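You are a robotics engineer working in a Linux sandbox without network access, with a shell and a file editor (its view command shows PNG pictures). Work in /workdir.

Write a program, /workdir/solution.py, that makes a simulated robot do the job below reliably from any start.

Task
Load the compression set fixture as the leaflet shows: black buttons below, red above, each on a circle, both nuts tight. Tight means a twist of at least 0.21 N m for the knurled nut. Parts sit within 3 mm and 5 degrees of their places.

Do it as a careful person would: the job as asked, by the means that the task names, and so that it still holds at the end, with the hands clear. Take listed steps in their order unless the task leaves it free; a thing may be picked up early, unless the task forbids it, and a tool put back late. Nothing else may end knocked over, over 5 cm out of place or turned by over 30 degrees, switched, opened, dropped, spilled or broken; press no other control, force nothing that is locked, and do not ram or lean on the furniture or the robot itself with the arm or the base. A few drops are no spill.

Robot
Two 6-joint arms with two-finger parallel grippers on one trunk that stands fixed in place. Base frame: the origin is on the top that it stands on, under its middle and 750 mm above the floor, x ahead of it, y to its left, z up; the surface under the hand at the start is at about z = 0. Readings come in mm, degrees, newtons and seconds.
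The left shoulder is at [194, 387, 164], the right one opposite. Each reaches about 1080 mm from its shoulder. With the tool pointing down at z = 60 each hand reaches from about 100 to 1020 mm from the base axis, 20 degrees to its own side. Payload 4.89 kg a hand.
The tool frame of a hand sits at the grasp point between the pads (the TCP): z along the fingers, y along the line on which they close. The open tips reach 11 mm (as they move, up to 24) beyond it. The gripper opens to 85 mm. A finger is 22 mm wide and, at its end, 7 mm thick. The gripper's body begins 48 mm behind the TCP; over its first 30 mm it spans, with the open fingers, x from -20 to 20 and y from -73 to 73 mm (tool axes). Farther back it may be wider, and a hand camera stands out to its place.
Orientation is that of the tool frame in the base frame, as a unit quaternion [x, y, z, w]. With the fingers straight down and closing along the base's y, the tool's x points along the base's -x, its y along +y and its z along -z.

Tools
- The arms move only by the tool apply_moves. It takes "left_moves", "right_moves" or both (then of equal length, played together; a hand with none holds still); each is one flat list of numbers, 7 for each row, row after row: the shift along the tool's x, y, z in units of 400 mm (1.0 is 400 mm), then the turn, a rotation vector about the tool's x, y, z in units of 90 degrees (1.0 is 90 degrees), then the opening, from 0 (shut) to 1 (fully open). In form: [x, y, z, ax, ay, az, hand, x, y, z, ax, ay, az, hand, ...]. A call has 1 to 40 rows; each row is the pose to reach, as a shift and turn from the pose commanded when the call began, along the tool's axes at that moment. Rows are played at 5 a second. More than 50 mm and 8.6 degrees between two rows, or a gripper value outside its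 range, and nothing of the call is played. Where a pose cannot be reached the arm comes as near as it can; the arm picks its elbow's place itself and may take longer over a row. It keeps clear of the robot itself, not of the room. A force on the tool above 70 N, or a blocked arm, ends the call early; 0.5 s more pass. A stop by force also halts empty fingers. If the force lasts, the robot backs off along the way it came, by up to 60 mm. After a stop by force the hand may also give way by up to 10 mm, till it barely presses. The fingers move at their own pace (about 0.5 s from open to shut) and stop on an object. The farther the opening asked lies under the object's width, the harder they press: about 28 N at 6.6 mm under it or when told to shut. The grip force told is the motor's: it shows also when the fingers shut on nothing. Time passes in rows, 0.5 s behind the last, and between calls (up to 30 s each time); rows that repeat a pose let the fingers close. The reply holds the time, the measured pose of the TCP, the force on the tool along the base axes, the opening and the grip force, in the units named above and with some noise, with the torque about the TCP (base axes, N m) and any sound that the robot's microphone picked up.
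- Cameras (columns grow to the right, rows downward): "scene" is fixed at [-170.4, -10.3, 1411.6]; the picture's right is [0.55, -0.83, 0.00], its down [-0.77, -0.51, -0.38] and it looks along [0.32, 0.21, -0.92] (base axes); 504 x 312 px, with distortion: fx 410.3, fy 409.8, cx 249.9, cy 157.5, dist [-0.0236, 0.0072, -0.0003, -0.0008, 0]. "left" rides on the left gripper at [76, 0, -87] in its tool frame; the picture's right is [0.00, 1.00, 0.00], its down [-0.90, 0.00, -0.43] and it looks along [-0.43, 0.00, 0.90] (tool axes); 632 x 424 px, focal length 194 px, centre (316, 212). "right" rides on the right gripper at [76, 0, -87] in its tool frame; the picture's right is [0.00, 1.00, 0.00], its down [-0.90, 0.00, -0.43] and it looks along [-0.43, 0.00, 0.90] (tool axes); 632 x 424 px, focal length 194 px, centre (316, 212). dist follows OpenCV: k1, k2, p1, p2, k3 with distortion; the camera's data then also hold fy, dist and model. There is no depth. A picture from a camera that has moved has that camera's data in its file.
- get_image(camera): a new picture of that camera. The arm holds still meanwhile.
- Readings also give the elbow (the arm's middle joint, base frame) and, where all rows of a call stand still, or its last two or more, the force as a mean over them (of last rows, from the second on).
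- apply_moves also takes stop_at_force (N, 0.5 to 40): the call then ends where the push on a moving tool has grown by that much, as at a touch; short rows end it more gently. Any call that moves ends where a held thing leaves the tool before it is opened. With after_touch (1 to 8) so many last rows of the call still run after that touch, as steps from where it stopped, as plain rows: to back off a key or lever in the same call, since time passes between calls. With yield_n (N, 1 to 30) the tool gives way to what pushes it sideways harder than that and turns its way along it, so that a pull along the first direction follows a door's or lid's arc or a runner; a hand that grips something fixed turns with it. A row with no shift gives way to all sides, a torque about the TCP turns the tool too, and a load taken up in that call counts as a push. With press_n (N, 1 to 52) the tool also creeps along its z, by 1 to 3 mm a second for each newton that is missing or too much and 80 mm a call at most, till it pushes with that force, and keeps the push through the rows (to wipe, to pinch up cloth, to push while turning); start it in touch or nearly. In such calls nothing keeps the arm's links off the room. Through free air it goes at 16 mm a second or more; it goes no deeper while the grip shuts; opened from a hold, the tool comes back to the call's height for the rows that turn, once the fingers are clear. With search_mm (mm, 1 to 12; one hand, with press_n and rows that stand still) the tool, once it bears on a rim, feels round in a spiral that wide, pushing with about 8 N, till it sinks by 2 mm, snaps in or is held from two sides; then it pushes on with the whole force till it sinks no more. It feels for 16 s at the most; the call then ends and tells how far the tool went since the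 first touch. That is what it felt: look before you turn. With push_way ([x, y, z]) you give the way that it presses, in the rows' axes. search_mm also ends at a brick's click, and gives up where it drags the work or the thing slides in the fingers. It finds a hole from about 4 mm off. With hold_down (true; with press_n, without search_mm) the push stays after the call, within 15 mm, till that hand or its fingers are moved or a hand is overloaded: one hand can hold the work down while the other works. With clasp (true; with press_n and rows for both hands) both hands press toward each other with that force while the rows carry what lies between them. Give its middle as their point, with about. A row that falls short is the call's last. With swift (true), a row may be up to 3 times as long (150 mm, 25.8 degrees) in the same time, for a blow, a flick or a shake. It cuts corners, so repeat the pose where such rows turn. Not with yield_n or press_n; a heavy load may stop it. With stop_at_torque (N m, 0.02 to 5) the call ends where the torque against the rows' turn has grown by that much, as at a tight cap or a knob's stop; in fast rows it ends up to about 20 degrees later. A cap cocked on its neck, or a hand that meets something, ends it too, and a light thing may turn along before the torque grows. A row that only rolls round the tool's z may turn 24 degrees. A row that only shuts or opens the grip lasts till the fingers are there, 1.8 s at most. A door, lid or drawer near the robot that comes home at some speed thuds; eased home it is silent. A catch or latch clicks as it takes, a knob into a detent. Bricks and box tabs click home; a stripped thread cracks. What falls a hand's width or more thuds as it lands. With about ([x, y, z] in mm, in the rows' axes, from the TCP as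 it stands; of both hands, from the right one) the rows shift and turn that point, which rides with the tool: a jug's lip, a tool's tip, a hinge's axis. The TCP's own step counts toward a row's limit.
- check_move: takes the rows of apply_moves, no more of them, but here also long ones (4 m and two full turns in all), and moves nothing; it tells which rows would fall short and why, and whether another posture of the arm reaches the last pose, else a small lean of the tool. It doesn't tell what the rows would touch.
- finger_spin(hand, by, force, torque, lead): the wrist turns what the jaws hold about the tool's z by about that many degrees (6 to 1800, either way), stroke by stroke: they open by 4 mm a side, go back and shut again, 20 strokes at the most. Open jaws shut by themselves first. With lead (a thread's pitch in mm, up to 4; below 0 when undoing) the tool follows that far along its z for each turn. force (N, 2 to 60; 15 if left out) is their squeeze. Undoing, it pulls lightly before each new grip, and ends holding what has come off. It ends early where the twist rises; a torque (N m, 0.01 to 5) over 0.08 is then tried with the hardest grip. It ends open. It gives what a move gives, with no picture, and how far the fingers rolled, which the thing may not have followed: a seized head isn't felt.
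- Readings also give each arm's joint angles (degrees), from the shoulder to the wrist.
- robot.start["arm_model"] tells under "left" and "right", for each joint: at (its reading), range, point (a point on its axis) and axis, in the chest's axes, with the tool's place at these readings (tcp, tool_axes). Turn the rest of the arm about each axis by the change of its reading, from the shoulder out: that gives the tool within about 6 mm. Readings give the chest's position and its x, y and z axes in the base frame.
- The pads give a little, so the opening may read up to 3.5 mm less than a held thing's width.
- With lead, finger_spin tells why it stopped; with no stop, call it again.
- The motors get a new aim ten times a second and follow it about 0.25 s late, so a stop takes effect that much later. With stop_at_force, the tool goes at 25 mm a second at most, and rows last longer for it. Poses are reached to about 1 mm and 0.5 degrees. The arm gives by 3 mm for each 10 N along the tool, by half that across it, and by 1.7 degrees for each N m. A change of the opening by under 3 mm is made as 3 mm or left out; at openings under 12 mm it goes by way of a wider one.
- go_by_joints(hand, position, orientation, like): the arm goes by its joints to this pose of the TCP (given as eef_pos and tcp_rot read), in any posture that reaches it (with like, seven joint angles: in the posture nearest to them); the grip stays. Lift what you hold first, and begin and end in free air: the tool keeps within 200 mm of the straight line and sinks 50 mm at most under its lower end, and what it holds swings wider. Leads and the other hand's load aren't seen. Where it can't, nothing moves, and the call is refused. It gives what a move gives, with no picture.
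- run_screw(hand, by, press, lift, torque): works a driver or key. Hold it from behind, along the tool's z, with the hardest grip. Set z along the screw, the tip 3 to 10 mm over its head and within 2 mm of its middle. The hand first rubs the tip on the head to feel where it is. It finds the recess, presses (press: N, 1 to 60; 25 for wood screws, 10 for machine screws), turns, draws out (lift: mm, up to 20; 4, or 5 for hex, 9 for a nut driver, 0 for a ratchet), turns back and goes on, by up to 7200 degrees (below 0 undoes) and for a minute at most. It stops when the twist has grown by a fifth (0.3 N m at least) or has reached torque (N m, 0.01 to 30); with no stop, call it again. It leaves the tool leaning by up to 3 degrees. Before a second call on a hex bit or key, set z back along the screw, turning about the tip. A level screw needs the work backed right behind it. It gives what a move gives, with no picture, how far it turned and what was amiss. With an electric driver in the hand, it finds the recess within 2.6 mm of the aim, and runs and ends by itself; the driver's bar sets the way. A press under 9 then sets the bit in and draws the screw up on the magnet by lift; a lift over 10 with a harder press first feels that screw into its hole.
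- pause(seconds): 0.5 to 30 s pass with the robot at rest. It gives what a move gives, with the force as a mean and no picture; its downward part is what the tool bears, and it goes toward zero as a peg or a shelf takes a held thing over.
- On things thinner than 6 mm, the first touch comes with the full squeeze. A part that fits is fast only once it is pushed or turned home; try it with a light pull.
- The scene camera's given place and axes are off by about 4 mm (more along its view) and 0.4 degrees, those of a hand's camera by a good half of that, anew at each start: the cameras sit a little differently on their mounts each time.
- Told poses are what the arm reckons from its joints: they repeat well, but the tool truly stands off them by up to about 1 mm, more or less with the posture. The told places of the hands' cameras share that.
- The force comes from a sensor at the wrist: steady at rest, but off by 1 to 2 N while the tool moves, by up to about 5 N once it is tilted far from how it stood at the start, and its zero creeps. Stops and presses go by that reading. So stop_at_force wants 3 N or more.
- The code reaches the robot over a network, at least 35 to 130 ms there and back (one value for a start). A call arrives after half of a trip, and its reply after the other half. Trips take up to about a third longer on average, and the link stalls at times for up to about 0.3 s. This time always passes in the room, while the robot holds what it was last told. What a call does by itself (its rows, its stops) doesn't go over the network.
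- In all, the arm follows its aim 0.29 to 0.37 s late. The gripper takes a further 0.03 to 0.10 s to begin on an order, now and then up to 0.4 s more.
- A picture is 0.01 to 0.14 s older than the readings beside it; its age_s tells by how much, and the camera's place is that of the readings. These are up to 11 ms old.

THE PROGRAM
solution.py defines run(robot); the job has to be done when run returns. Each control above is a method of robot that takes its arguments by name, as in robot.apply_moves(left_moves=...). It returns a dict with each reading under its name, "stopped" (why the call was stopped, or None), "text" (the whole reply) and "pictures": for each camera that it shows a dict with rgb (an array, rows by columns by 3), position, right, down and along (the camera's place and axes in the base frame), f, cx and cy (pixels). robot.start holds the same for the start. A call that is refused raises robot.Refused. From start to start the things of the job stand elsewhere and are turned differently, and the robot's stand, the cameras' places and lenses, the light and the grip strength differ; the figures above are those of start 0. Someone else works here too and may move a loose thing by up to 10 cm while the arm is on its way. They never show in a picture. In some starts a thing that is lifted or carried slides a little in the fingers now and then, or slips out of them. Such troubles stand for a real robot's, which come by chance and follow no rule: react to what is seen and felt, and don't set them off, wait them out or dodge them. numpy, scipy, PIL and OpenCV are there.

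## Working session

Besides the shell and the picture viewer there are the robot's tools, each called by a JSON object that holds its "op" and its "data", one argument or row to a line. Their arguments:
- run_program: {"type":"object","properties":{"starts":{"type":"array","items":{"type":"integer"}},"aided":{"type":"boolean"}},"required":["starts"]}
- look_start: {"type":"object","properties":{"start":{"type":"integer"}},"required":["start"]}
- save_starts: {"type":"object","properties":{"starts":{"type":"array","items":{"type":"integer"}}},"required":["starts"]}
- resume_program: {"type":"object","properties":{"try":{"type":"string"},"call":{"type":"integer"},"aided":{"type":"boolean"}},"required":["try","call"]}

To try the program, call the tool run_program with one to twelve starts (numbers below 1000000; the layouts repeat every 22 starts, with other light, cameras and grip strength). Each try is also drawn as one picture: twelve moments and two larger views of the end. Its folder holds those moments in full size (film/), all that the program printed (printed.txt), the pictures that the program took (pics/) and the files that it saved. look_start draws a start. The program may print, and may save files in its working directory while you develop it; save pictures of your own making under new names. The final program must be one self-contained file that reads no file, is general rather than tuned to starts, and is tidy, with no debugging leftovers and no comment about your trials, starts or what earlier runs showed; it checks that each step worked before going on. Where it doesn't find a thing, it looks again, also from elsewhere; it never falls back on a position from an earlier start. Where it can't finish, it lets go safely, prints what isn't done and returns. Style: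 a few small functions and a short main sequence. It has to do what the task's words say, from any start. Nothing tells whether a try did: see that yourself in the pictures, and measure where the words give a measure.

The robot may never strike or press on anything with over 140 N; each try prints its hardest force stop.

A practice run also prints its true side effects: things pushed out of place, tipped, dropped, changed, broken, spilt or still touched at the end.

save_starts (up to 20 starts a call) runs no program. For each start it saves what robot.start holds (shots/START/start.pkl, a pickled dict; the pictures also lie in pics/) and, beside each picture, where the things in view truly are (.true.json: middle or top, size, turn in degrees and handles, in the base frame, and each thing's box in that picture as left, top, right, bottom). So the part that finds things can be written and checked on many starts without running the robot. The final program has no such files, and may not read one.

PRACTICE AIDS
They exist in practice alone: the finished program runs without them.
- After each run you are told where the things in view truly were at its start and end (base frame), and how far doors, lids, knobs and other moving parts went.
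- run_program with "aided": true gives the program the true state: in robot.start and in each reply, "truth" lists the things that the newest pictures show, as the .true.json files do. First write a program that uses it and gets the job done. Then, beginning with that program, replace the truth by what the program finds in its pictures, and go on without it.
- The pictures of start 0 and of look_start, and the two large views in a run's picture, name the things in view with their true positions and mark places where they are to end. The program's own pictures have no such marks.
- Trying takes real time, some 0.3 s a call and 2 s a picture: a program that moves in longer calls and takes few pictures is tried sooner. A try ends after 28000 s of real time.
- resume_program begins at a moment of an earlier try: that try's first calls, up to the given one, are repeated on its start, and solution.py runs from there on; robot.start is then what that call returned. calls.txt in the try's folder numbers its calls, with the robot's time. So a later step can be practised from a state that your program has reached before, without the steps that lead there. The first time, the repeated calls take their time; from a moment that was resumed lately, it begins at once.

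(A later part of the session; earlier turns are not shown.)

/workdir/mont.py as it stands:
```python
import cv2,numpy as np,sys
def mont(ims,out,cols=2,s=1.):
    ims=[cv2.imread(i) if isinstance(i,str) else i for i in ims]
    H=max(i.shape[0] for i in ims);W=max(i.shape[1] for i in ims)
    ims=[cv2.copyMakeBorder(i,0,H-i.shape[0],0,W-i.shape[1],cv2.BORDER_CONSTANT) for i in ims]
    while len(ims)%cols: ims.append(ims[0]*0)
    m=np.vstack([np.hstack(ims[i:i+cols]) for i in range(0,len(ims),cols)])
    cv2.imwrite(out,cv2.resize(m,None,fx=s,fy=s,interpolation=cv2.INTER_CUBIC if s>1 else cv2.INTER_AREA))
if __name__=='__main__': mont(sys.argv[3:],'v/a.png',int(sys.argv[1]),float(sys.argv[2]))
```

```bash
cd /workdir && cat src/a_vision.py
```

```text
"""Loads the compression set fixture: rings, black buttons, platen, rings, red buttons, platen, nuts.

Lengths are in mm and angles in degrees, in the base frame unless a comment says otherwise.
"""
from collections import Counter
from contextlib import suppress
from copy import copy
from dataclasses import dataclass, replace
from functools import cache, partial
from itertools import chain, combinations, islice, product

import cv2
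import numpy as np
from scipy import ndimage
from scipy.spatial.transform import Rotation

# ---------------------------------------------------------------- the kit

# Pins, tubes and shells belong to the neighbouring kit; the latter two must not pass for rings and nuts.
WIDTH = {"ring": 24.0, "black": 29.0, "red": 29.0, "nut": 32.0, "platen": 50.0, "base": 80.0,
         "stud": 10.0, "rail": 96.0, "tube": 19.0, "shell": 36.0, "pins": 340.0}
HEIGHT = {"ring": 9.4, "black": 12.5, "red": 12.5, "nut": 18.0, "platen": 8.0, "base": 17.0,
          "stud": 68.0, "rail": 14.0, "tube": 24.0, "shell": 24.0, "pins": 105.0}
LENGTH = {"platen": 188.0, "base": 200.0, "rail": 14.0, "pins": 100.0}
BUTTONS, BRASS = ("black", "red"), ("ring", "tube")
UPRIGHT, ON_EDGE, TURNED_OVER = 0, 90, 180
KNURL = (6.0, 17.0)  # from where to where a nut has its full width
CIRCLES, CIRCLE_RADIUS = (-40.0, 0.0, 40.0), 16.15
STUDS, PITCH = (-76.0, 76.0), 1.5
LEAFLET_WIDTH, LEAFLET_DEPTH, LEAFLET_HEIGHT, LEAFLET_SLOPE = 420.0, 193.0, 265.0, 63.0
UP = np.array([0.0, 0.0, 1.0])


@dataclass(eq=False)
class Thing:
    """A part, given by the middle of its underside; a leaflet, by the middle of its front edge."""
    kind: str
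    foot: np.ndarray
    yaw: float = 0.0
    score: float = 1.0
    tilt: int = UPRIGHT  # on its edge, a round part has its axis along yaw

    @property
    def height(self):
        return (WIDTH if self.tilt == ON_EDGE else HEIGHT)[self.kind]

    @property
    def top(self):
        return self.foot + self.height * UP

    @property
    def oblong(self):
        return self.kind in LENGTH or self.tilt == ON_EDGE

    def moved(self, shift):
        return replace(self, foot=self.foot + shift)


def direction(yaw):
    a = np.radians(yaw)
    return np.stack([np.cos(a), np.sin(a), 0 * a], -1)


def bearing(v):
    return np.degrees(np.arctan2(v[..., 1], v[..., 0]))


def wrap(angle, period=360):
    return (angle + period / 2) % period - period / 2


def flat(v):
    return np.hypot(v[..., 0], v[..., 1])


def turn(rotvec):
    return Rotation.from_rotvec(rotvec, degrees=True).as_matrix()


def outside(*gaps):
    """Distance to a body, from the gaps to its faces."""
    return np.linalg.norm(np.maximum(gaps, 0), axis=0) + np.minimum(np.max(gaps, 0), 0)


# ---------------------------------------------------------------- pictures

class View:
    """A hand camera's picture; mount is the camera's correction (shift, turn) in its own axes.

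    The camera's place is reckoned from the TCP, so that what it sees shares the arm's own error.
    """
    FINGER_ROW, FROM_TCP = 228, np.array([0.0, -31.2, -111.2])

    def __init__(self, picture, tcp, opening, mount):
        self.picture, self.tcp, self.opening = picture, tcp, opening
        self.remount(mount)
        r, g, b = np.moveaxis(picture["rgb"].astype(np.float32) + 12, -1, 0)
        table = [np.median(c[:self.FINGER_ROW]) for c in (r, g, r / g, g / b)]
        self.grey = (r + g + b) / (3 * table[1])
        self.yellow = np.log(g / b / table[3])
        redness = np.log(r / g / table[2])
        dark = np.clip(1.6 * (0.85 - r / table[0]), 0, 1) * np.clip(2 - 5 * np.maximum(redness, self.yellow), 0, 1)
        brass = np.clip(2.2 * self.yellow, 0, 1) * np.clip(2.5 - 6 * redness, 0, 1)
        self.likeness = {"black": dark, "nut": dark, "shell": dark, "ring": brass, "tube": brass,
                         "red": np.clip(1.4 * redness, 0, 1)}

    def with_glare(self):
        """The same view for brass parts alone, which look white where they mirror a lamp."""
        around = cv2.medianBlur(self.picture["rgb"].astype(np.uint8), 71) + 12.0
        lighter = np.log((self.picture["rgb"] + 12.0) / around).max(2)
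        view = copy(self)
        view.likeness = dict.fromkeys(BRASS, np.minimum(self.likeness["ring"] + np.maximum(3 * lighter - 0.1, 0), 0.7))
        return view

    def remount(self, mount):
        axes = np.column_stack([self.picture[k] for k in ("right", "down", "along")])
        self.eye = self.tcp + axes @ (self.FROM_TCP + mount[:3])
        self.axes = axes @ turn(mount[3:])

    def pixels(self, points):
        q = (points - self.eye) @ self.axes
        centre = np.array([self.picture["cx"], self.picture["cy"]]) - 0.5
        return q[..., :2] / np.maximum(q[..., 2:], 1) * self.picture["f"] + centre

    def sample(self, image, points):
        uv = self.pixels(points)
        return ndimage.map_coordinates(image, [uv[..., 1], uv[..., 0]], order=1, mode="nearest")

    def shows(self, points):
        """Whether points lie in the part of the picture that the fingers leave free."""
        u, v = np.moveaxis(self.pixels(points), -1, 0)
        side = abs(u - self.picture["cx"])
        free = self.FINGER_ROW + 0.55 * np.maximum(side - 100, 0) + 90 * (side < 0.75 * self.opening - 8)
        return (side < self.picture["cx"] - 2) & (v > 1) & (v < free)

    def grid(self, z, step):
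        """A level grid of points under the camera."""
        half = 1.3 * max(self.eye[2] - z, 150)
        span = np.arange(-half, half, step)
        x, y = np.meshgrid(self.eye[0] + span, self.eye[1] + span, indexing="ij")
        return np.stack([x, y, np.full_like(x, z)], -1)

    def pixel_size(self, point):
        return np.linalg.norm(point - self.eye) / self.picture["f"]


def peaks(score, size, least):
    found = np.argwhere((score == ndimage.maximum_filter(score, size)) & (score > least))
    return sorted(map(tuple, found), key=lambda at: -score[at])


def trace(view, image, points, normals, reach, line=False, axis=UP):
    """Looks along the normals for a falling edge or a dark line.

    Gives each offset, its contrast, and how the offset changes with a shift of its point.
    """
    steps = np.linspace(-reach, reach, 41)
    pitch, pixel = steps[1] - steps[0], view.pixel_size(points.mean(0))
    profile = view.sample(image, points[:, None] + steps[:, None] * normals[:, None])
    sigma = 0.7 * pixel / pitch
    response = ndimage.gaussian_filter1d(profile - profile.mean(1, keepdims=True), sigma,
                                         order=2 if line else 1, mode="nearest")
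    response *= sigma ** 2 / profile.mean(1, keepdims=True) if line else -sigma
    best = response[:, 1:-1].argmax(1) + 1
    low, mid, high = (response[np.arange(len(best)), best + k] for k in (-1, 0, 1))
    offset = steps[best] + pitch * np.clip(0.5 * (high - low) / np.maximum(2 * mid - low - high, 1e-9), -1, 1)
    slope = np.cross(np.cross(axis, normals), points - view.eye)
    return offset, mid, slope / np.sum(slope * normals, 1, keepdims=True)


def robust_solve(rows, values, spread, noise, prior=0.0):
    """Least squares that ignores outliers; the unknowns are expected within spread of prior."""
    x = np.zeros(rows.shape[1])
    stiffness = (noise / np.asarray(spread, float)) ** 2
    for scale in (8, 4, 2, 1, 1, 1):
        weighted = rows.T / (1 + ((rows @ x - values) / (scale * noise)) ** 2) ** 2
        x = np.linalg.solve(weighted @ rows + np.diag(stiffness), weighted @ values + stiffness * prior)
    return x, np.abs(rows @ x - values)


def merge(things, distance):
    """Joins sightings of the same thing: the best one gives the place, and their scores add up."""
    joined = []
    for thing in sorted(things, key=lambda t: -t.score):
        twin = next((t for t in joined if t.kind == thing.kind and flat(t.foot - thing.foot) < distance), None)
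        if twin:
            twin.score += thing.score
        else:
            joined.append(thing)
    return [t for t in joined if not any(o.score > t.score and flat(o.foot - t.foot) < distance for o in joined)]


# ---------------------------------------------------------------- round parts

def fit_round(view, kind, foot):
    """Fits the outline of an upright part near foot; gives None unless it looks like its kind."""
    normals = direction(np.arange(0, 360, 7.5))
    pixel = view.pixel_size(foot)
    radius = WIDTH[kind] / 2 - 0.4 * pixel  # the bright table bleeds over an edge
    low, high = KNURL if kind == "nut" else (0, HEIGHT[kind])
    for reach in (8, 4, 1.5 + 1.5 * pixel):
        points = foot + radius * normals
        points[:, 2] += np.where(np.sum((points - view.eye) * normals, 1) > 0, high, low)
        offset, contrast, _ = trace(view, view.likeness[kind], points, normals, reach)
        seen = (contrast > 0.025) & view.shows(points)
        x, miss = robust_solve(np.c_[normals[:, :2], np.ones(len(normals))][seen], offset[seen], [9, 9, 0.3], 0.5)
        foot = foot + [x[0], x[1], 0]
    support = np.sum(miss < 0.4 + 0.4 * pixel) / len(normals)
    thing = Thing(kind, foot, score=(support - 0.5) / pixel / (1 + x[2] ** 2))
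    return judge_face(view, thing) if support > 0.68 and -1.25 < x[2] < 0.6 + 0.25 * pixel else None


def judge_face(view, thing):
    """The part, if its face is that of its kind; buttons carry white lettering unless they are turned over."""
    def face(image, radii):
        return view.sample(image, thing.top + np.array(radii)[:, None, None] * direction(np.arange(0, 360, 15)))

    radius = WIDTH[thing.kind] / 2
    rim = [0.7 * radius, 0.8 * radius]
    lettering = np.percentile(face(view.grey, [2, 4, 6, 8]), 85) - np.median(face(view.grey, rim))
    fits = np.percentile(face(view.likeness[thing.kind], rim), 30) > (0.3 if thing.kind in ("black", "nut") else 0.15)
    if thing.kind in BRASS and thing.foot[2] == 0:  # higher up, a stud may fill the hole
        hole, inner, outer = np.log(np.median(face(view.grey, [0.2 * radius, 0.6 * radius, 0.8 * radius]), 1))
        thin_walled = inner < outer - 0.18
        fits &= abs(hole - outer) > 0.06 and thin_walled == (thing.kind == "tube")
        thing.score *= 3 if thin_walled else 1
    if thing.kind in BUTTONS and lettering < 0.15:
        thing.tilt = TURNED_OVER
    if thing.kind == "black" and lettering < 0.3:
        thing.score *= 0.4
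    return thing if fits and (thing.kind != "nut" or lettering < 0.3) else None


def blobs(view, kind, z):
    """Points at height z where the picture shows a spot of about the kind's colour and size."""
    step = 2.0
    grid = view.grid(z, step)
    plan, sigma = view.sample(view.likeness[kind], grid), WIDTH[kind] / 3.5 / step
    blob = ndimage.gaussian_filter(plan, sigma) - ndimage.gaussian_filter(plan, 1.6 * sigma)
    return [grid[at] for at in peaks(blob * view.shows(grid), 7, 0.03 if kind == "ring" else 0.08)[:30]]


def find_rounds(view, z=0.0):
    """All buttons, rings and nuts that the picture shows lying flat at height z."""
    found = [fit_round(view, kind, spot - 7 * UP) for view in (view, view.with_glare())
             for kind in view.likeness for spot in blobs(view, kind, z + 7)]
    return merge([t for t in found if t], 12)


def fit_on_edge(view, kind, middle):
    """A round part on its edge with about that middle; score tells how well its outline matches."""
    window = np.moveaxis(np.mgrid[-34:35, -34:35, 0:1], 0, -1)[:, :, 0]
    plan = view.sample(view.likeness[kind], middle + window).astype(np.float32)
    sight = (middle - view.eye) / np.linalg.norm(middle - view.eye)
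    rays, fits = window[8:-8, 8:-8] + np.linspace(-24, 24, 25)[:, None, None, None] * sight, []
    for yaw in range(0, 180, 5):
        along, across, up = np.moveaxis(rays @ turn(yaw * UP), -1, 0)
        miss = outside(abs(along) - HEIGHT[kind] / 2, np.hypot(across, up) - WIDTH[kind] / 2).min(0)
        match = cv2.matchTemplate(plan, np.clip(0.3 - miss / 2, 0, 1).astype(np.float32), cv2.TM_CCOEFF_NORMED)
        shift = np.array(np.unravel_index(match.argmax(), match.shape)) - 8
        fits.append(Thing(kind, np.r_[middle[:2] + shift, 0], yaw, match.max(), ON_EDGE))
    return max(fits, key=lambda fit: fit.score)


def creep(view, button):
    """How far a button between two plates stands from its place, by the dark arc of its near side."""
    normals = direction(bearing(view.eye - button.foot) + np.arange(-85, 86, 5))
    darkness, shift = -np.log(view.picture["rgb"][..., 1] + 12.0), np.zeros(3)
    for reach in (6, 4, 3):
        points = button.foot + shift + WIDTH[button.kind] / 2 * normals
        offset, _, _ = trace(view, darkness, points, normals, reach)
        shift[:2] += robust_solve(normals[:, :2], offset, [9, 9], 0.5)[0]
    return shift


# ---------------------------------------------------------------- base and platens

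def trace_circles(view, middle, axes, reach):
    """Measures the three printed circles against a plate's pose: points, offsets, slopes."""
    normals = np.tile(direction(np.arange(0, 360, 6)), (3, 1)) @ axes.T
    points = middle + np.repeat(CIRCLES, 60)[:, None] * axes[:, 0] + CIRCLE_RADIUS * normals
    offset, contrast, slope = trace(view, view.grey, points, normals, reach, line=True, axis=axes[:, 2])
    seen = contrast > 0.008
    return points[seen], offset[seen], slope[seen]


def rigid_rows(points, slope, pivot):
    return np.c_[slope, np.radians(np.cross(points - pivot, slope))]


def fit_circles(view, middle, axes, lift=0.01, lean=0.001, reaches=(3.5, 2.5, 2.5)):
    """Refines a plate's pose; lift and lean are how freely it may rise and tilt. Also gives the share seen."""
    for reach in reaches:
        points, offset, slope = trace_circles(view, middle, axes, reach)
        x, miss = robust_solve(rigid_rows(points, slope, middle), offset, [5, 5, lift, lean, lean, 5], 0.3)
        middle, axes = middle + x[:3], turn(x[3:]) @ axes
    return middle, axes, np.sum(miss < 0.45 * view.pixel_size(middle)) / 180


def side_contrast(view, middle, axes, kind):
    """How clearly a plate's two long edges show where they would be for that kind."""
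    along = middle + np.linspace(-90, 90, 37)[:, None] * axes[:, 0]
    total = 0
    for side in (-axes[:, 1], axes[:, 1]):
        inner, outer = (along + (WIDTH[kind] / 2 + d) * side for d in (-2, 2))
        total += np.median(sum(abs(view.sample(i, inner) - view.sample(i, outer)) for i in (view.grey, view.yellow)))
    return total


def find_plates(view, z=20.0):
    """The bare base and platens with their tops near height z, by their rows of three circles."""
    grid = view.grid(z, 1.0)
    plan = np.log(view.sample(view.grey, grid))
    lines = np.clip(cv2.morphologyEx(cv2.GaussianBlur(plan, (0, 0), 0.7), cv2.MORPH_BLACKHAT, np.ones((6, 6))), 0, 0.1)
    gap = np.abs(np.hypot(*np.mgrid[-22:23, -22:23]) - CIRCLE_RADIUS)
    on, off = gap < 1.2, (gap > 3) & (gap < 5.5)
    score = cv2.filter2D(lines, -1, on / on.sum() - off / off.sum()) * view.shows(grid)
    centres = np.array([grid[at] for at in peaks(score, 21, 0.02)[:30]]).reshape(-1, 3)
    found = []
    for i, j in np.argwhere(np.triu(np.abs(flat(centres[:, None] - centres) - 2 * CIRCLES[2]) < 5)):
        middle, axes = (centres[i] + centres[j]) / 2, turn(bearing(centres[j] - centres[i]) * UP)
        middle, axes, support = fit_circles(view, middle, axes, lift=5, lean=2)
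        if support > 0.77 and axes[2, 2] > 0.985:  # the platen that is drawn on the leaflet slopes
            kind = max(("base", "platen"), key=lambda k: side_contrast(view, middle, axes, k))
            trust = support / view.pixel_size(middle)
            found.append(Thing(kind, middle - HEIGHT[kind] * UP, bearing(axes[:, 0]), trust))
    return merge(found, 25)


def adjust_camera(views, plate):
    """Solves for the camera's mount and a plate's place together, from pictures at several yaws."""
    mount, middle, yaw = np.zeros(6), plate.top, plate.yaw
    for reach in (7, 5, 3, 2.5, 2.5):
        rows, offsets = [], []
        for view in views:
            view.remount(mount)
            points, offset, slope = trace_circles(view, middle, turn(yaw * UP), reach)
            camera = -rigid_rows(points, slope, view.eye) @ np.kron(np.eye(2), view.axes)
            rows.append(np.c_[camera, rigid_rows(points, slope, middle)[:, [0, 1, 5]]])
            offsets.append(offset)
        x, miss = robust_solve(np.vstack(rows), np.hstack(offsets), [0.7] * 3 + [0.1] * 3 + [9] * 3, 0.3,
                               np.r_[-mount, 0, 0, 0])
        mount, middle, yaw = mount + x[:6], middle + [x[6], x[7], 0], yaw + x[8]
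    found = Thing(plate.kind, middle - HEIGHT[plate.kind] * UP, yaw)
    return (mount, found) if np.sum(miss < 0.45) > 90 * len(views) else None


# ---------------------------------------------------------------- the table

TABLE_STEP = 3.0
TABLE = np.stack(np.meshgrid(np.arange(0, 660, TABLE_STEP), np.arange(-600, 900, TABLE_STEP), [0.0],
                             indexing="ij"), -1)[:, :, 0]


def find_leaflets(views):
    """The standing leaflets, by the long straight edge where the yellowish table meets white card."""
    votes, count = 0, 0
    for view in views:
        near, far = TABLE - [7, 0, 0], TABLE + [4, 0, 0]
        paler = view.sample(view.yellow, near) - view.sample(view.yellow, far)
        plain = (view.sample(view.grey, far) > 0.5) & (view.sample(view.yellow, near) < 0.2)
        shown = view.shows(far) & view.shows(near)
        votes, count = votes + shown * (np.clip(paler / 0.06, -1, 1) * plain - 0.4), count + shown
    edge = (votes / np.maximum(count, 1)).astype(np.float32)
    yaws = np.arange(-20, 20.1, 1.0)
    offsets = np.moveaxis(np.mgrid[-30:31, -75:76, 0:1], 0, -1)[:, :, 0] * TABLE_STEP
    scores = []
    for yaw in yaws:
        line = np.exp(-(offsets @ direction(yaw) / 4) ** 2) * (abs(offsets @ direction(yaw + 90)) < LEAFLET_WIDTH / 2)
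        scores.append(cv2.filter2D(edge, -1, line / line.sum(), borderType=cv2.BORDER_CONSTANT))
    best, which = np.max(scores, 0), np.argmax(scores, 0)
    found = merge([Thing("leaflet", TABLE[at], yaws[which[at]], best[at]) for at in peaks(best, 31, 0.17)], 300)
    return [align_sides(views, leaflet) for leaflet in found]


def align_sides(views, leaflet):
    """Shifts a leaflet along its front edge to where its two sloping sides show."""
    across, slope = direction(leaflet.yaw + 90), np.radians(LEAFLET_SLOPE)
    rising = np.cos(slope) * direction(leaflet.yaw) + np.sin(slope) * UP
    shifts, total = np.arange(-60, 60.0), 0
    for side in (-across, across):
        edge = leaflet.foot + LEAFLET_WIDTH / 2 * side + np.arange(5, 280, 8)[:, None] * rising
        edges = edge + shifts[:, None, None] * across
        for view in views:
            step = abs(view.sample(view.grey, edges + 2 * side) - view.sample(view.grey, edges - 2 * side))
            tint = view.sample(view.yellow, edges + 3 * side) - view.sample(view.yellow, edges - 3 * side)
            total += np.sum((np.minimum(step, 0.08) + np.clip(tint, -0.1, 0.1)) * view.shows(edge), 1)
    return Thing("leaflet", leaflet.foot + shifts[np.argmax(total)] * across, leaflet.yaw, leaflet.score)


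def find_clutter(views, parts):
    """For each cell of the table, the distance to the nearest thing on it that is not one of parts."""
    least = np.full(TABLE.shape[:2], 2.0)
    for view in views:
        odd = view.sample(np.max(list(view.likeness.values()), 0), TABLE + 6 * UP)
        shown = view.shows(TABLE + 6 * UP) & (flat(TABLE - view.eye) < view.eye[2])
        least = np.where(shown, np.minimum(least, odd), least)
    taken = (least > 0.5) & (least < 2)
    for part in parts:
        taken &= flat(TABLE - part.foot) > WIDTH[part.kind] / 2 + 9
    return ndimage.distance_transform_edt(~ndimage.binary_opening(taken, np.ones((2, 2)))) * TABLE_STEP
```

```bash
cd /workdir && cat src/b_motion.py src/c_arm.py src/z_dev.py; cat ed.py build.sh lg.py t12.py t13.py
```

```text
# ---------------------------------------------------------------- the arms' geometry

# A pose is the TCP's x, y, z and the tool's yaw, pitch and roll away from pointing straight down.
DOWN = np.diag([-1.0, 1.0, -1.0])
ARM_FOOT = {"left": np.array([60.0, 420.0, 0.0]), "right": np.array([60.0, -420.0, 0.0])}
INWARD = {"left": -1, "right": 1}
SHOULDER, UPPER_ARM, FOREARM, ARM_OFFSET, WRIST_LINK, WRIST_TO_TCP = 164, 425, 392, 134, 100, 242
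LEAST_WRIST_RADIUS, LEAST_SPAN, LONGEST_SPAN = 211, 160, 811
FULLY_OPEN, JAW_PLAY, SQUEEZE, PAD_HALF_WIDTH, FINGER_THICKNESS = 85.0, 11.0, 8.0, 11.0, 7.0


def tool_axes(poses):
    return Rotation.from_euler("ZYX", poses[..., 3:], degrees=True).as_matrix() @ DOWN


def shifted(pose, shift):
    return np.r_[pose[:3] + shift, pose[3:]]


def backed_off(pose, distance):
    return shifted(pose, -distance * tool_axes(pose)[:, 2])


def fingertip(opening):
    """How far the fingers reach beyond the TCP; they swing on links 57 mm long."""
    return np.sqrt(57.15 ** 2 - (opening / 2 - 5.9) ** 2) - 32.95


def tip_corner(pose):
    """The lowest corner of the shut fingertips."""
    axes = tool_axes(pose)
    return pose[:3] + axes @ np.r_[-np.sign(axes[2, :2]) * [PAD_HALF_WIDTH, FINGER_THICKNESS], fingertip(0)]


def on_tips(point, pose):
    """The pose, turned nearly as the given one, at which the shut fingers stand on the point by one corner."""
    pose = np.r_[point, pose[3:] + [0, 2, 2]]
    middle = point + fingertip(0) * tool_axes(pose)[:, 2]
    return shifted(pose, point - np.r_[middle[:2], tip_corner(pose)[2]])


def posture(hand, poses):
    """For rows of poses: spheres along the arm, its heading, its wrist's roll and its slack in reach."""
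    axes = tool_axes(poses)
    wrist = poses[:, :3] - WRIST_TO_TCP * axes[:, :, 2]
    out = wrist - ARM_FOOT[hand]
    heading = bearing(out) - INWARD[hand] * np.degrees(np.arcsin(np.minimum(ARM_OFFSET / flat(out), 1)))
    ahead, left = direction(heading), direction(heading + 90)
    link = np.cross(axes[:, :, 2], left)
    link /= np.linalg.norm(link, axis=1, keepdims=True)
    roll = np.degrees(np.arctan2(np.sum(link * axes[:, :, 1], 1), -np.sum(link * axes[:, :, 0], 1)))
    aside, root = INWARD[hand] * ARM_OFFSET * left, ARM_FOOT[hand] + SHOULDER * UP
    knuckle = wrist - WRIST_LINK * link - aside
    span = np.linalg.norm(knuckle - root, axis=1)
    rise = np.arctan2(knuckle[:, 2] - SHOULDER, np.sum((knuckle - root) * ahead, 1)) + np.arccos(
        np.clip((UPPER_ARM ** 2 + span ** 2 - FOREARM ** 2) / (2 * UPPER_ARM * span), -1, 1))
    elbow = root + UPPER_ARM * (np.cos(rise)[:, None] * ahead + np.sin(rise)[:, None] * UP)
    links = [(root + aside, elbow + aside, 62, 7), (root + aside, root + aside, 88, 1),
             (elbow, knuckle, 50, 8), (knuckle + aside, wrist, 55, 3)]
    spheres = np.concatenate([np.insert(np.linspace(a, b, n, axis=1), 3, r, 2) for a, b, r, n in links], 1)
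    return spheres, heading, -roll, np.min([flat(out) - LEAST_WRIST_RADIUS, span - LEAST_SPAN, LONGEST_SPAN - span], 0)


def unwound(hand, pose):
    """The same pose with the yaw that the wrist's limited roll gives it."""
    _, heading, roll, _ = posture(hand, pose[None])
    return np.r_[pose[:3], heading + roll + wrap(pose[3] - heading - roll), pose[4:]]


def pose_of(hand, position, axes):
    return unwound(hand, np.r_[position, Rotation.from_matrix(axes @ DOWN).as_euler("ZYX", degrees=True)])


def raised(hand, pose, height):
    """The pose lifted to the height, and drawn in where the arm would not reach so far up there."""
    pose, out = np.r_[pose[:2], max(height, pose[2]), pose[3:]], pose[:3] - ARM_FOOT[hand]
    short = max(5 - posture(hand, pose[None])[3][0], 0) * (flat(out) > 600)
    return shifted(pose, -1.5 * short * direction(bearing(out)))


def hand_spheres(opening):
    """The gripper and its camera as rows of x, y, z and radius, in the tool frame."""
    tip, half = fingertip(opening), opening / 2
    finger = [(x, half + 4, tip - z, 4) for x in (-7, 0, 7) for z in (4, 12, 20, 28)]
    finger += [(0, half + 14, tip - 42, 15), (0, half / 2 + 30, -48, 18), (0, half / 5 + 45, -66, 21), (0, 15, -70, 22)]
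    body = [(0, 0, -100, 42), (0, 0, -140, 45), (0, 0, -190, 45), (45, 0, -120, 28), (80, 0, -95, 32)]
    return np.vstack([finger, np.array(finger) * [1, -1, 1, 1], body])


def carried(poses, spheres):
    """Spheres of the tool frame at each of the poses."""
    centres = poses[:, None, :3] + spheres[:, :3] @ np.swapaxes(tool_axes(poses), 1, 2)
    return np.concatenate([centres, np.broadcast_to(spheres[:, 3:], centres.shape[:2] + (1,))], 2)


def straight(start, goal, step=42.0):
    change = goal - start
    count = np.ceil(max(np.linalg.norm(change[:3]) / step, np.linalg.norm(change[3:]) / 7, 1))
    return np.linspace(start, goal, int(count) + 1)[1:]


def screwing(pose, axis, angle, step=8.4):
    """A path from the pose on that turns clockwise about an upright axis and follows a nut down its stud."""
    return np.array([np.r_[axis + turn(-by * UP) @ (pose[:3] - axis) - PITCH * by / 360 * UP, pose[3] - by, pose[4:]]
                     for by in np.linspace(0, angle, int(np.ceil(abs(angle) / step)) + 1)])


def with_margin(stops):
    """The same poses a few mm aside, on each side in turn."""
    return [np.array([shifted(stop, 5 * direction(side)) for stop in stops]) for side in range(0, 360, 90)]


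def arc(hand, start, goal):
    """A path that bends round the arm's own foot."""
    def polar(pose):
        return np.r_[bearing(pose[:3] - ARM_FOOT[hand]), flat(pose[:3] - ARM_FOOT[hand]), pose[2:]]

    a, b = polar(start), polar(goal)
    length = np.linalg.norm((b - a)[:3] * [np.radians(max(a[1], b[1])), 1, 1])
    steps = np.linspace(a, b, int(np.ceil(max(length / 42, np.linalg.norm((b - a)[3:]) / 7, 1))) + 1)[1:]
    return np.c_[(ARM_FOOT[hand] + steps[:, 1:2] * direction(steps[:, 0]))[:, :2], steps[:, 2:]]


# ---------------------------------------------------------------- obstacles

def distance_to(thing, points):
    along, across, up = np.moveaxis((points - thing.foot) @ turn(thing.yaw * UP), -1, 0)
    if thing.kind == "leaflet":
        sin, cos = np.sin(np.radians(LEAFLET_SLOPE)), np.cos(np.radians(LEAFLET_SLOPE))
        slope = np.max([up * cos - along * sin, along - LEAFLET_DEPTH, up - LEAFLET_HEIGHT], 0)
        return outside(slope, abs(across) - LEAFLET_WIDTH / 2) - 8
    if thing.kind in LENGTH:
        return outside(abs(along) - LENGTH[thing.kind] / 2, abs(across) - WIDTH[thing.kind] / 2, up - thing.height)
    return outside(np.hypot(along, across) - WIDTH[thing.kind] / 2, up - thing.height)


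def from_nearer_foot(thing):
    return min((thing.foot - foot for foot in ARM_FOOT.values()), key=flat)


def distance_to_trunk(points):
    """Distance to the arms' feet and the camera pole; close by, the robot's own check has the last word."""
    x, y, z = np.moveaxis(points, -1, 0)
    feet = np.hypot(x - 60, abs(y) - 420)
    return np.min([outside(feet - 87, z - 100), outside(feet - 72, z - 235),
                   outside(x - 66, -60 - x, abs(y) - 26, z - 78), np.hypot(x + 0.2 * z + 5, y) - 25], 0)


# ---------------------------------------------------------------- moving an arm

class Trouble(Exception):
    """A step that did not work."""


class Arm:
    """One arm with its latest readings, its camera and what it holds."""

    def __init__(self, robot, hand):
        self.robot, self.hand = robot, hand
        self.opening, self.mount, self.parked = FULLY_OPEN, np.zeros(6), False
        self.held = self.held_foot = self.held_axes = self.held_widths = None
        self.lost = []  # the kinds of the parts that did not stay in the hand
        self.read(robot.start)

    def read(self, reply):
        self.axes = Rotation.from_quat(reply[f"{self.hand}_tcp_rot"]).as_matrix()
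        self.pose = pose_of(self.hand, reply[f"{self.hand}_eef_pos"], self.axes)
        self.gap = reply[f"{self.hand}_opening"]
        self.force, self.torque = reply[f"{self.hand}_contact_force"], reply[f"{self.hand}_ft_torque"]
        return reply

    def twist_about(self, point):
        """The torque on the hand about the upright through the point, in N m."""
        return self.torque[2] + np.cross(self.pose[:3] - point, self.force)[2] / 1000

    def rows(self, path, openings=None):
        turns = Rotation.from_matrix(self.axes.T @ tool_axes(path)).as_rotvec(degrees=True)
        for before, this in zip(turns, turns[1:]):
            if np.linalg.norm(this - before) > 180:
                this -= 360 * this / np.linalg.norm(this)
        shifts = (path[:, :3] - self.pose[:3]) @ self.axes
        rows = np.c_[shifts / 400, turns / 90, np.broadcast_to(openings or self.opening, len(path)) / FULLY_OPEN]
        return {f"{self.hand}_moves": rows.ravel().tolist()}

    def move(self, path, openings=None, **options):
        try:
            return self.read(self.robot.apply_moves(**self.rows(path, openings), **options))
        except self.robot.Refused as refusal:
            raise Trouble("the arm is not where it should be") from refusal

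    def play(self, path, rest=2, **options):
        """Follows the path and rests at its end; tells whether it was stopped on the way."""
        path = np.vstack([path] + [path[-1]] * rest)
        for piece in np.array_split(path, -(-len(path) // 24)):
            stopped = self.move(piece, **options)["stopped"]
            if self.held and not self.held_widths[0] - 3.5 < self.gap < self.held_widths[1] + 2:
                self.lost.append(self.held.kind)
                self.held = None
                raise Trouble(f"a {self.lost[-1]} did not stay in the hand")
            if stopped:
                return True
        return False

    def go(self, goal, step=42.0, **options):
        return self.play(straight(self.pose, goal, step), **options)

    def can_follow(self, path, onward=()):
        """Asks the robot whether it reaches every pose without meeting itself."""
        some = path[np.unique(np.linspace(0, len(path) - 1, 28).round().astype(int))]
        try:
            return "fall short" not in self.robot.check_move(**self.rows(np.vstack([some, *onward])))["text"]
        except self.robot.Refused:
            return False

    def look(self):
        picture = self.robot.get_image(camera=self.hand)["pictures"][self.hand]
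        return View(picture, self.pose[:3], self.gap, self.mount)

    def set_jaws(self, opening):
        self.opening = opening
        self.play(self.pose[None], rest=3)

    def grip(self, part, anyhow=False):
        """Shuts the jaws on the part and notes where in the hand it lies; the jaws centre it."""
        width, height = WIDTH[part.kind], HEIGHT[part.kind]
        self.held, self.held_widths = part, (height, np.hypot(width, height)) if anyhow else (width, width)
        self.set_jaws(self.held_widths[0] - SQUEEZE)
        self.held_foot = (part.foot - self.pose[:3]) @ self.axes * [1, 0, 1]
        self.held_axes = self.axes.T @ turn(part.yaw * UP)

    def foot_of_held(self):
        return self.pose[:3] + self.axes @ self.held_foot

    def release(self):
        self.held = None
        self.set_jaws(min(self.gap + JAW_PLAY, FULLY_OPEN))

    def stroke(self, path):
        """Grips a nut, takes it along the path, lets go and comes back."""
        openings = [self.opening] + [WIDTH["nut"] - SQUEEZE] * len(path) + [self.opening] * (len(path) + 1)
        self.move(np.vstack([path[0], path, path[::-1], path[0]]), openings)
        if self.gap < WIDTH["nut"] + 2:
            raise Trouble("the hand was stopped while it turned a nut")

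    def spheres(self):
        if self.held is None:
            return hand_spheres(self.opening)
        length, width = (size.get(self.held.kind, WIDTH[self.held.kind]) for size in (LENGTH, WIDTH))
        body = np.stack(np.meshgrid(np.linspace(4 - length / 2, length / 2 - 4, int(length // 12)),
                                    [4 - width / 2, 0, width / 2 - 4], [4]), -1).reshape(-1, 3)
        return np.vstack([hand_spheres(self.gap), np.insert(self.held_foot + body @ self.held_axes.T, 3, 4, 1)])


# ================= development harness (not part of the final program) =================
import pickle as _pk, time as _tm, traceback as _tb, functools as _ft
np.set_printoptions(suppress=True, precision=2, linewidth=220)
TRACED = 'survey calibrate adjust_camera fetch deliver thread_on start_nut stroke_angle inspect hover park set_aside look_closely search regroup see_fixture see_held_platen lower draw_out feel_for_collar tip_over turn_up rescue find_on_edge reaches feel feel_platen turn_nut run_down nip_up stand_back check_buttons creep'.split()
_L = []; _P = []; _depth = [0]
def _say(*a):
    _L.append('  ' * _depth[0] + ' '.join(str(x) for x in a))
def _fmt(x):
    if isinstance(x, Thing): return f"{x.kind}{x.foot.round(2)}y{x.yaw:.1f}" + (f"T{x.tilt}s{x.score:.2f}" if x.tilt else '')
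    if isinstance(x, Arm): return x.hand
    if isinstance(x, (Workplace, View)): return ''
    if isinstance(x, np.ndarray): return str(x.round(2)) if x.size <= 9 else f'arr{x.shape}'
    if isinstance(x, (list, tuple)): return '(' + ','.join(_fmt(y) for y in x) + ')' if len(x) < 5 else f'list{len(x)}'
    if isinstance(x, float): return f'{x:.2f}'
    return str(x)
_stack = []
def _snap(place):
    T = getattr(place.arms[0].robot, 'truth', None) or []; b = [x for x in T if x['name'] == 'fixture base']
    if not b: return
    c = np.array(b[0]['centre']); R = turn(b[0]['yaw'] * UP).T; o = []
    for x in T:
        q = R @ (np.array(x['centre']) - c); k = x['name'].split()[-1][0]
        if k in 'bn' and x is not b[0] and abs(q[0]) < 100 and abs(q[1]) < 40: o.append((k, x['centre'][2] > 33, round(q[0]), f"{q[0]:.0f},{q[1]:.0f}" if k == 'b' else f"n{x['centre'][2]:.0f}@{x['yaw']:.0f}"))
    _say(f"SNAP t{place.arms[0].robot.t:.0f}", c[:2], ' '.join(x[3] for x in sorted(o)))
def _trace(name):
    if name not in globals(): return
    f = globals()[name]
    @_ft.wraps(f)
    def g(*a, **k):
        n = len(_L); _say('>', name, *[_fmt(x) for x in a]); _depth[0] += 1; _stack.append((name, [_pk.loads(_pk.dumps(x.__dict__)) if isinstance(x, Thing) else x if isinstance(x,(tuple,str,np.ndarray)) else None for x in a]))
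        try: r = f(*a, **k)
        except Trouble as e:
            if not getattr(e,'told',0): _say('!! TROUBLE', e); e.told = 1
            raise
        finally: _depth[0] -= 1; _stack.pop()
        if name == 'see_fixture' and r: r0 = r; r = a[0].base
        if name == 'see_held_platen' and a[0].held.kind == 'platen': _say('held', a[0].held_foot, Rotation.from_matrix(a[0].axes @ a[0].held_axes).as_euler('ZYX', degrees=True))
        if len(_L) == n + 1:
            if name == 'park' and r: _L.pop()
            else: _L[-1] += ' -> ' + _fmt(r)
        else: _say('<', name, _fmt(r))
        if name in ('run_down', 'nip_up', 'stand_back'): _snap(a[0])
        return bool(r) if name == 'see_fixture' else r
    globals()[name] = g
for _n in TRACED: _trace(_n)
class _Spy:
    def __init__(s, r): s.truth = None; s.r = r; s.start = r.start; s.Refused = r.Refused; s.n = 0; s.t = r.start['time']; s.place = None; s.last = dict(r.start)
    def __getattr__(s, name):
        def call(**k):
            s.n += 1
            try: o = getattr(s.r, name)(**k)
            except s.Refused as e:
                _say(f'#{s.n}', name, 'REFUSED', e); raise
            if name == 'finger_spin' and not hasattr(_Spy, 'k'): _Spy.k = 1; _say([(a, b) for a, b in o.items() if not a.startswith(('left', 'right', 'text', 'pictures', 'truth','chest'))])
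            if o.get('truth'): s.truth = o['truth']
            h = k.get('hand') or k.get('camera') or ('left' if 'left_moves' in k else 'right')
            opt = {a: b for a, b in k.items() if not a.endswith('_moves')}
            if name == 'get_image':
                arm = [a for a in s.place.arms if a.hand == h][0]; p = dict(o['pictures'][h]); p['rgb'] = cv2.imencode('.png', p['rgb'])[1]
                _P.append(dict(n=s.n, hand=h, pic=p, truth=o.get('truth'), pose=arm.pose, gap=arm.gap, mount=arm.mount, stack=list(_stack), loaded=len(s.place.loaded),
                               held=arm.held and (arm.held.kind, arm.held_foot, arm.held_axes), base=s.place.base and dict(s.place.base.__dict__)))
                _say(f'#{s.n} pic', len(_P) - 1, *([(t['centre'], t['yaw']) for t in o.get('truth') or [] if 'nut' in t['name'] or 'base' in t['name']] if len(s.place.loaded) > 12 else []))
            elif name == 'check_move':
                if 'short' in o['text']: _say(f'#{s.n} check', o['text'][:20], o['text'][o['text'].find('(row'):][:90])
            else:
                s.t = o['time']; e = Rotation.from_matrix(Rotation.from_quat(o[h + '_tcp_rot']).as_matrix() @ DOWN).as_euler('ZYX', degrees=True)
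                _say(f'#{s.n} t{s.t:.0f}', name if name != 'apply_moves' else f"{h[0]}{len(k[h + '_moves']) // 7}", opt or '', o[h + '_eef_pos'], e.round(1), 'F', o[h + '_contact_force'], 'T', o[h + '_ft_torque'], 'w', o[h + '_opening'], o[h + '_grip_force'], repr(o['stopped']) if 'stop_at_torque' in k else '',
                     *[l.replace('; the commanded pose is now the measured one','').replace('the force on the tool changed by as much as was asked','force') for l in o['text'].split('\n') if not l.startswith(('time', 'left_', 'right_', 'chest', 'left j', 'right j')) and l.strip()])
            return o
        return call
_run = run; _init = Workplace.__init__
def run(robot):
    spy = _Spy(robot); t0 = _tm.time()
    def init(self, r): _init(self, r); spy.place = self
    Workplace.__init__ = init
    try: _run(spy)
    except Exception: _say(_tb.format_exc()); print(_tb.format_exc()[-600:])
    finally:
        print(f'loaded {len(spy.place.loaded)} sim {spy.t:.0f}s calls {spy.n} pics {len(_P)} real {_tm.time() - t0:.0f}s')
        open('log.txt', 'w').write('\n'.join(_L) + '\n'); _pk.dump(_P, open('pics.pkl', 'wb'))
A,B,C,D,Z=['src/'+n+'.py' for n in('a_vision','b_motion','c_arm','d_job','z_dev')]
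def sub(f,a,b):
    s=open(f).read(); assert s.count(a)==1,(f,a,s.count(a)); open(f,'w').write(s.replace(a,b))
def fn(f,name,new):
    """replace a top-level function"""
    import re
    s=open(f).read(); m=re.search(r'^def %s\(.*?\n(?=\n\n\S|\Z)'%name,s,re.S|re.M); assert m,name
    open(f,'w').write(s[:m.start()]+new.strip('\n')+'\n'+s[m.end():])
#!/bin/sh
# ./build.sh dev  -> with logging harness;  ./build.sh -> final
cd /workdir; cat src/a_vision.py src/b_motion.py src/c_arm.py src/d_job.py > core.py
cp core.py solution.py; [ "$1" = dev ] && cat src/z_dev.py >> solution.py
python3 -c "import solution" && wc -l solution.py
import sys,re,glob
# lg.py RUN from to : compact log lines
L=open(glob.glob(f'runs/{sys.argv[1]}*')[0]+'/log.txt').read().split('\n')
for i in range(int(sys.argv[2])-1,min(int(sys.argv[3]),len(L))):
    s=re.sub(r' +',' ',L[i].strip())
    for a,b in(("'stop_at_force': ","F"),("'stop_at_torque': ","Q"),("stopped in row","STOP"),(" (left hand)",""),(" (right hand)",""),("the torque against the turn grew by as much as was asked","torque"),(", ",",")): s=s.replace(a,b)
    print(i+1,s[:int(sys.argv[4]) if len(sys.argv)>4 else 170])
# offline: survey on stored pictures + planning per layout
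import core,time,sys,pickle
from core import *
from ds import *
np.set_printoptions(suppress=True,precision=1,linewidth=200)
class R:
    start={f'{h}_{k}':v for h,p in(('left',[282,761,304]),('right',[470,59,279])) for k,v in(('eef_pos',p),('tcp_rot',[0,1,0,0]),('opening',85),('grip_force',0),('ft_torque',[0,0,0]),('contact_force',[0,0,0]))}
def build(s):
    place=Workplace(R()); V=[View(d['pic'],np.array(d['pos'],float),85,np.zeros(6)) for d in survey_(s)]
    core.views_of_table=lambda p,c: V if c==(0,0,0,0) else print('   extra round') or []
    core.survey(place); return place
import ds; survey_=ds.survey
if __name__=='__main__':
  out={}
  for s in range(22):
    t=time.time(); place=build(s); T=truth(s)
    err=[min(flat(p.foot-x['centre']) for x in T) for p in place.parts+[place.base]]
    print(s,f'{time.time()-t:.1f}s',{k:len(place.loose(k)) for k in('ring','black','red','nut','platen')},'maxerr',round(max(err),1),'platen z',[round(p.foot[2],1) for p in place.loose('platen')],'base yaw',round(place.base.yaw))
    out[s]=(place.base,place.parts,place.furniture,place.clutter)
  pickle.dump(out,open('places.pkl','wb'))
# offline planning table per layout
from t12 import *
PL=pickle.load(open('places.pkl','rb'))
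for s in map(int,sys.argv[1:] or range(22)):
    place=Workplace(R()); place.base,place.parts,place.furniture,place.clutter=PL[s]
    for a in place.arms: a.parked=False
    out=[];t=time.time()
    for step in STACK:
        best=list(grips(place,step))
        if not best: out.append(step[0]+':NONE')
        else:
            c,poses,arm,part,off,direct=min(best,key=lambda x:x[0]); place.parts.remove(part); out.append(f"{arm.hand[0]}{int(poses[0][4]) or ''}{'DRAG' if off.any() else '' if direct else 'RELAY'}:{c:.0f}")
        place.loaded.append(step)
    sp=[min([(round(w[0][0]),a.hand[0]+str(l[0]),int(best_stroke(stances(place,a,n,l),w[0][1])[1])) for a in place.arms for l in LEANS for w in [seat_stances(place,a,n,l)] if w] or [None]) for at in STUDS for n in [place.seat(("nut",at,58))]]
    print(s,' '.join(out),sp,f'{time.time()-t:.0f}s',flush=True)
```

```bash
cd /workdir && ls runs/054_start33* | head; grep -n "rescue\|TROUBLE\|DROP" runs/054_start33*/log.txt | head -60; cat exp_i.py; cat rp.py
```

```text
calls.txt
film
film.png
log.txt
pics
pics.pkl
printed.txt
solution.py
77:    ===== DROP ring near [392. 405. 125.  45.  -0.   0.]
80:    !! TROUBLE a ring did not stay in the hand
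139:    ===== DROP ring near [224. 232. 125. -59.  12.  -0.]
142:    !! TROUBLE a ring did not stay in the hand
202:  ===== DROP black near [257.  62.  65.  75.   0.  -0.]
205:  !! TROUBLE a black did not stay in the hand
309:  ===== DROP black near [239.  74.  65.  60.   0.   0.]
312:  !! TROUBLE a black did not stay in the hand
421:  ===== DROP black near [236. 381.  65. 135.  -0.  -0.]
424:  !! TROUBLE a black did not stay in the hand
486:    !! TROUBLE a platen is not where it was
588:  > rescue  ring
611:    ===== DROP ring near [310. 366.  66. 195.   0.   0.]
614:    !! TROUBLE a ring did not stay in the hand
655:  > rescue  ring -> None
656:  !! TROUBLE no ring lay within easy reach
664:  > rescue  ring -> None
665:  !! TROUBLE no ring lay within easy reach
673:  > rescue  ring -> None
674:  !! TROUBLE no ring lay within easy reach
682:  > rescue  ring -> None
683:  !! TROUBLE no ring lay within easy reach
691:  > rescue  ring -> None
692:  !! TROUBLE no ring lay within easy reach
700:  > rescue  ring -> None
701:  !! TROUBLE no ring lay within easy reach
709:  > rescue  ring -> None
710:  !! TROUBLE no ring lay within easy reach
718:  > rescue  ring -> None
719:  !! TROUBLE no ring lay within easy reach
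727:  > rescue  ring -> None
728:  !! TROUBLE no ring lay within easy reach
736:  > rescue  ring -> None
737:  !! TROUBLE no ring lay within easy reach
745:  > rescue  ring -> None
746:  !! TROUBLE no ring lay within easy reach
765:  ===== DROP red near [477.  72.  65.  15.   0.   0.]
768:  !! TROUBLE a red did not stay in the hand
786:  !! TROUBLE a red did not stay in the hand
841:    ===== DROP red near [363. 163. 131.  28.  -0.   0.]
844:    !! TROUBLE a red did not stay in the hand
938:  ===== DROP red near [311. 141.  65.  75.  -0.  -0.]
941:  !! TROUBLE a red did not stay in the hand
1041:  !! TROUBLE the seat of a platen cannot be reached
1055:      !! TROUBLE a platen did not stay in the hand
1130:  ===== DROP nut near [460. 228.  65.  -0.  -0.   0.]
1133:  !! TROUBLE a nut did not stay in the hand
1157:    !! TROUBLE a nut is not where it was
1293:    ===== DROP nut near [250. 382. 220.  74.   0.   0.]
1296:    !! TROUBLE a nut did not stay in the hand

# experiment: open the jaws once in mid-carry for every round part; skip tightening
_play = Arm.play; _S = dict(done=set(), place=None, rng=None)
def play(self, path, rest=2, **options):
    place, rng = _S['place'], _S['rng']; key = len(place.loaded)
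    if self.held and self.held.kind != 'platen' and self.held.tilt == 0 and key not in _S['done'] and not options and len(path) >= 2 and path[-1, 2] > 90 and flat(self.pose[:3] - place.seat(place.missing()[0]).foot) > 30 and rng.random() < (0.45 if self.pose[2] < 60 else 0.9):
        _S['done'].add(key); path = path[:22]; far = np.flatnonzero(flat(path[:, :3] - place.seat(place.missing()[0]).foot) > 35); k = int(rng.integers(1, (far[-1] if len(far) else 0) + 2))
        path = np.vstack([path] + [path[-1]] * 6)[:k + 2]; path = np.vstack([path] + [path[-1]] * 4)
        _say('===== DROP', self.held.kind, 'near', path[max(k - 2, 0)].round())
        self.move(path, [self.opening] * k + [self.gap + 12] * 2 + [self.opening] * 4)
        return _play(self, self.pose[None], 0)
    return _play(self, path, rest, **options)
Arm.play = play

def run(robot):
    _S['place'] = place = Workplace(robot); _S['rng'] = np.random.default_rng(int(abs(place.arms[0].pose[0] * 10 + place.arms[1].pose[1] * 7 + robot.start['pictures']['left']['rgb'].sum() % 9973)))
    survey(place)
    for arm in reversed(place.arms):
        calibrate(place, arm)
    fails = 0
    while place.missing() and fails < 2:
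        try: persist(place, load_next)
        except Trouble as e:
            _say('FAILED', e); print('FAILED', len(place.loaded), e); fails += 1; place.bumps = 0
            place.loaded.append(place.missing()[0])
            with suppress(Trouble): regroup(place)
    with suppress(Trouble): stand_back(place)
def print(*a, _p=print):
    if not str(a[0]).startswith('Beginning'): _p(*a)
import pickle,cv2,sys,glob,numpy as np
from mont import mont
def pics(run):
    d=glob.glob(f'runs/*{run}*' if 'start' not in run else f'runs/{run}')[0]
    P=pickle.load(open(d+'/pics.pkl','rb'))
    for p in P: p['pic']['rgb']=cv2.imdecode(p['pic']['rgb'],1)
    return P
if __name__=='__main__':
    # rp.py RUN crop|full cols scale idx...
    P=pics(sys.argv[1]); ims=[]
    for i in map(int,sys.argv[5:]):
        im=P[i]['pic']['rgb'][...,::-1]
        im=(im[140:320,216:416] if sys.argv[2]=='crop' else im).copy()
        cv2.putText(im,str(i),(3,12),0,0.4,(0,0,255)); ims.append(im)
    mont(ims,'v/a.png',int(sys.argv[3]),float(sys.argv[4]))
def recal(run):
    """pictures of a run with mount/base redone by the present code; p['view'], p['B']"""
    import core
    P=pics(run); M={};B={}
    for h in('left','right'):
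        C=[p for p in P if p['hand']==h and 'calibrate' in [n for n,_ in p['stack']]]
        r=C and core.adjust_camera([core.View(p['pic'],p['pose'][:3],p['gap'],np.zeros(6)) for p in C],core.Thing(**C[0]['base']))
        M[h],B[h]=r if r else (np.zeros(6),None)
    for p in P:
        p['mount']=M[p['hand']]; p['B']=B[p['hand']]; p['names']=[n for n,_ in p['stack']]
    return P
def view(p):
    import core
    return core.View(p['pic'],p['pose'][:3],p['gap'],p['mount'])
```

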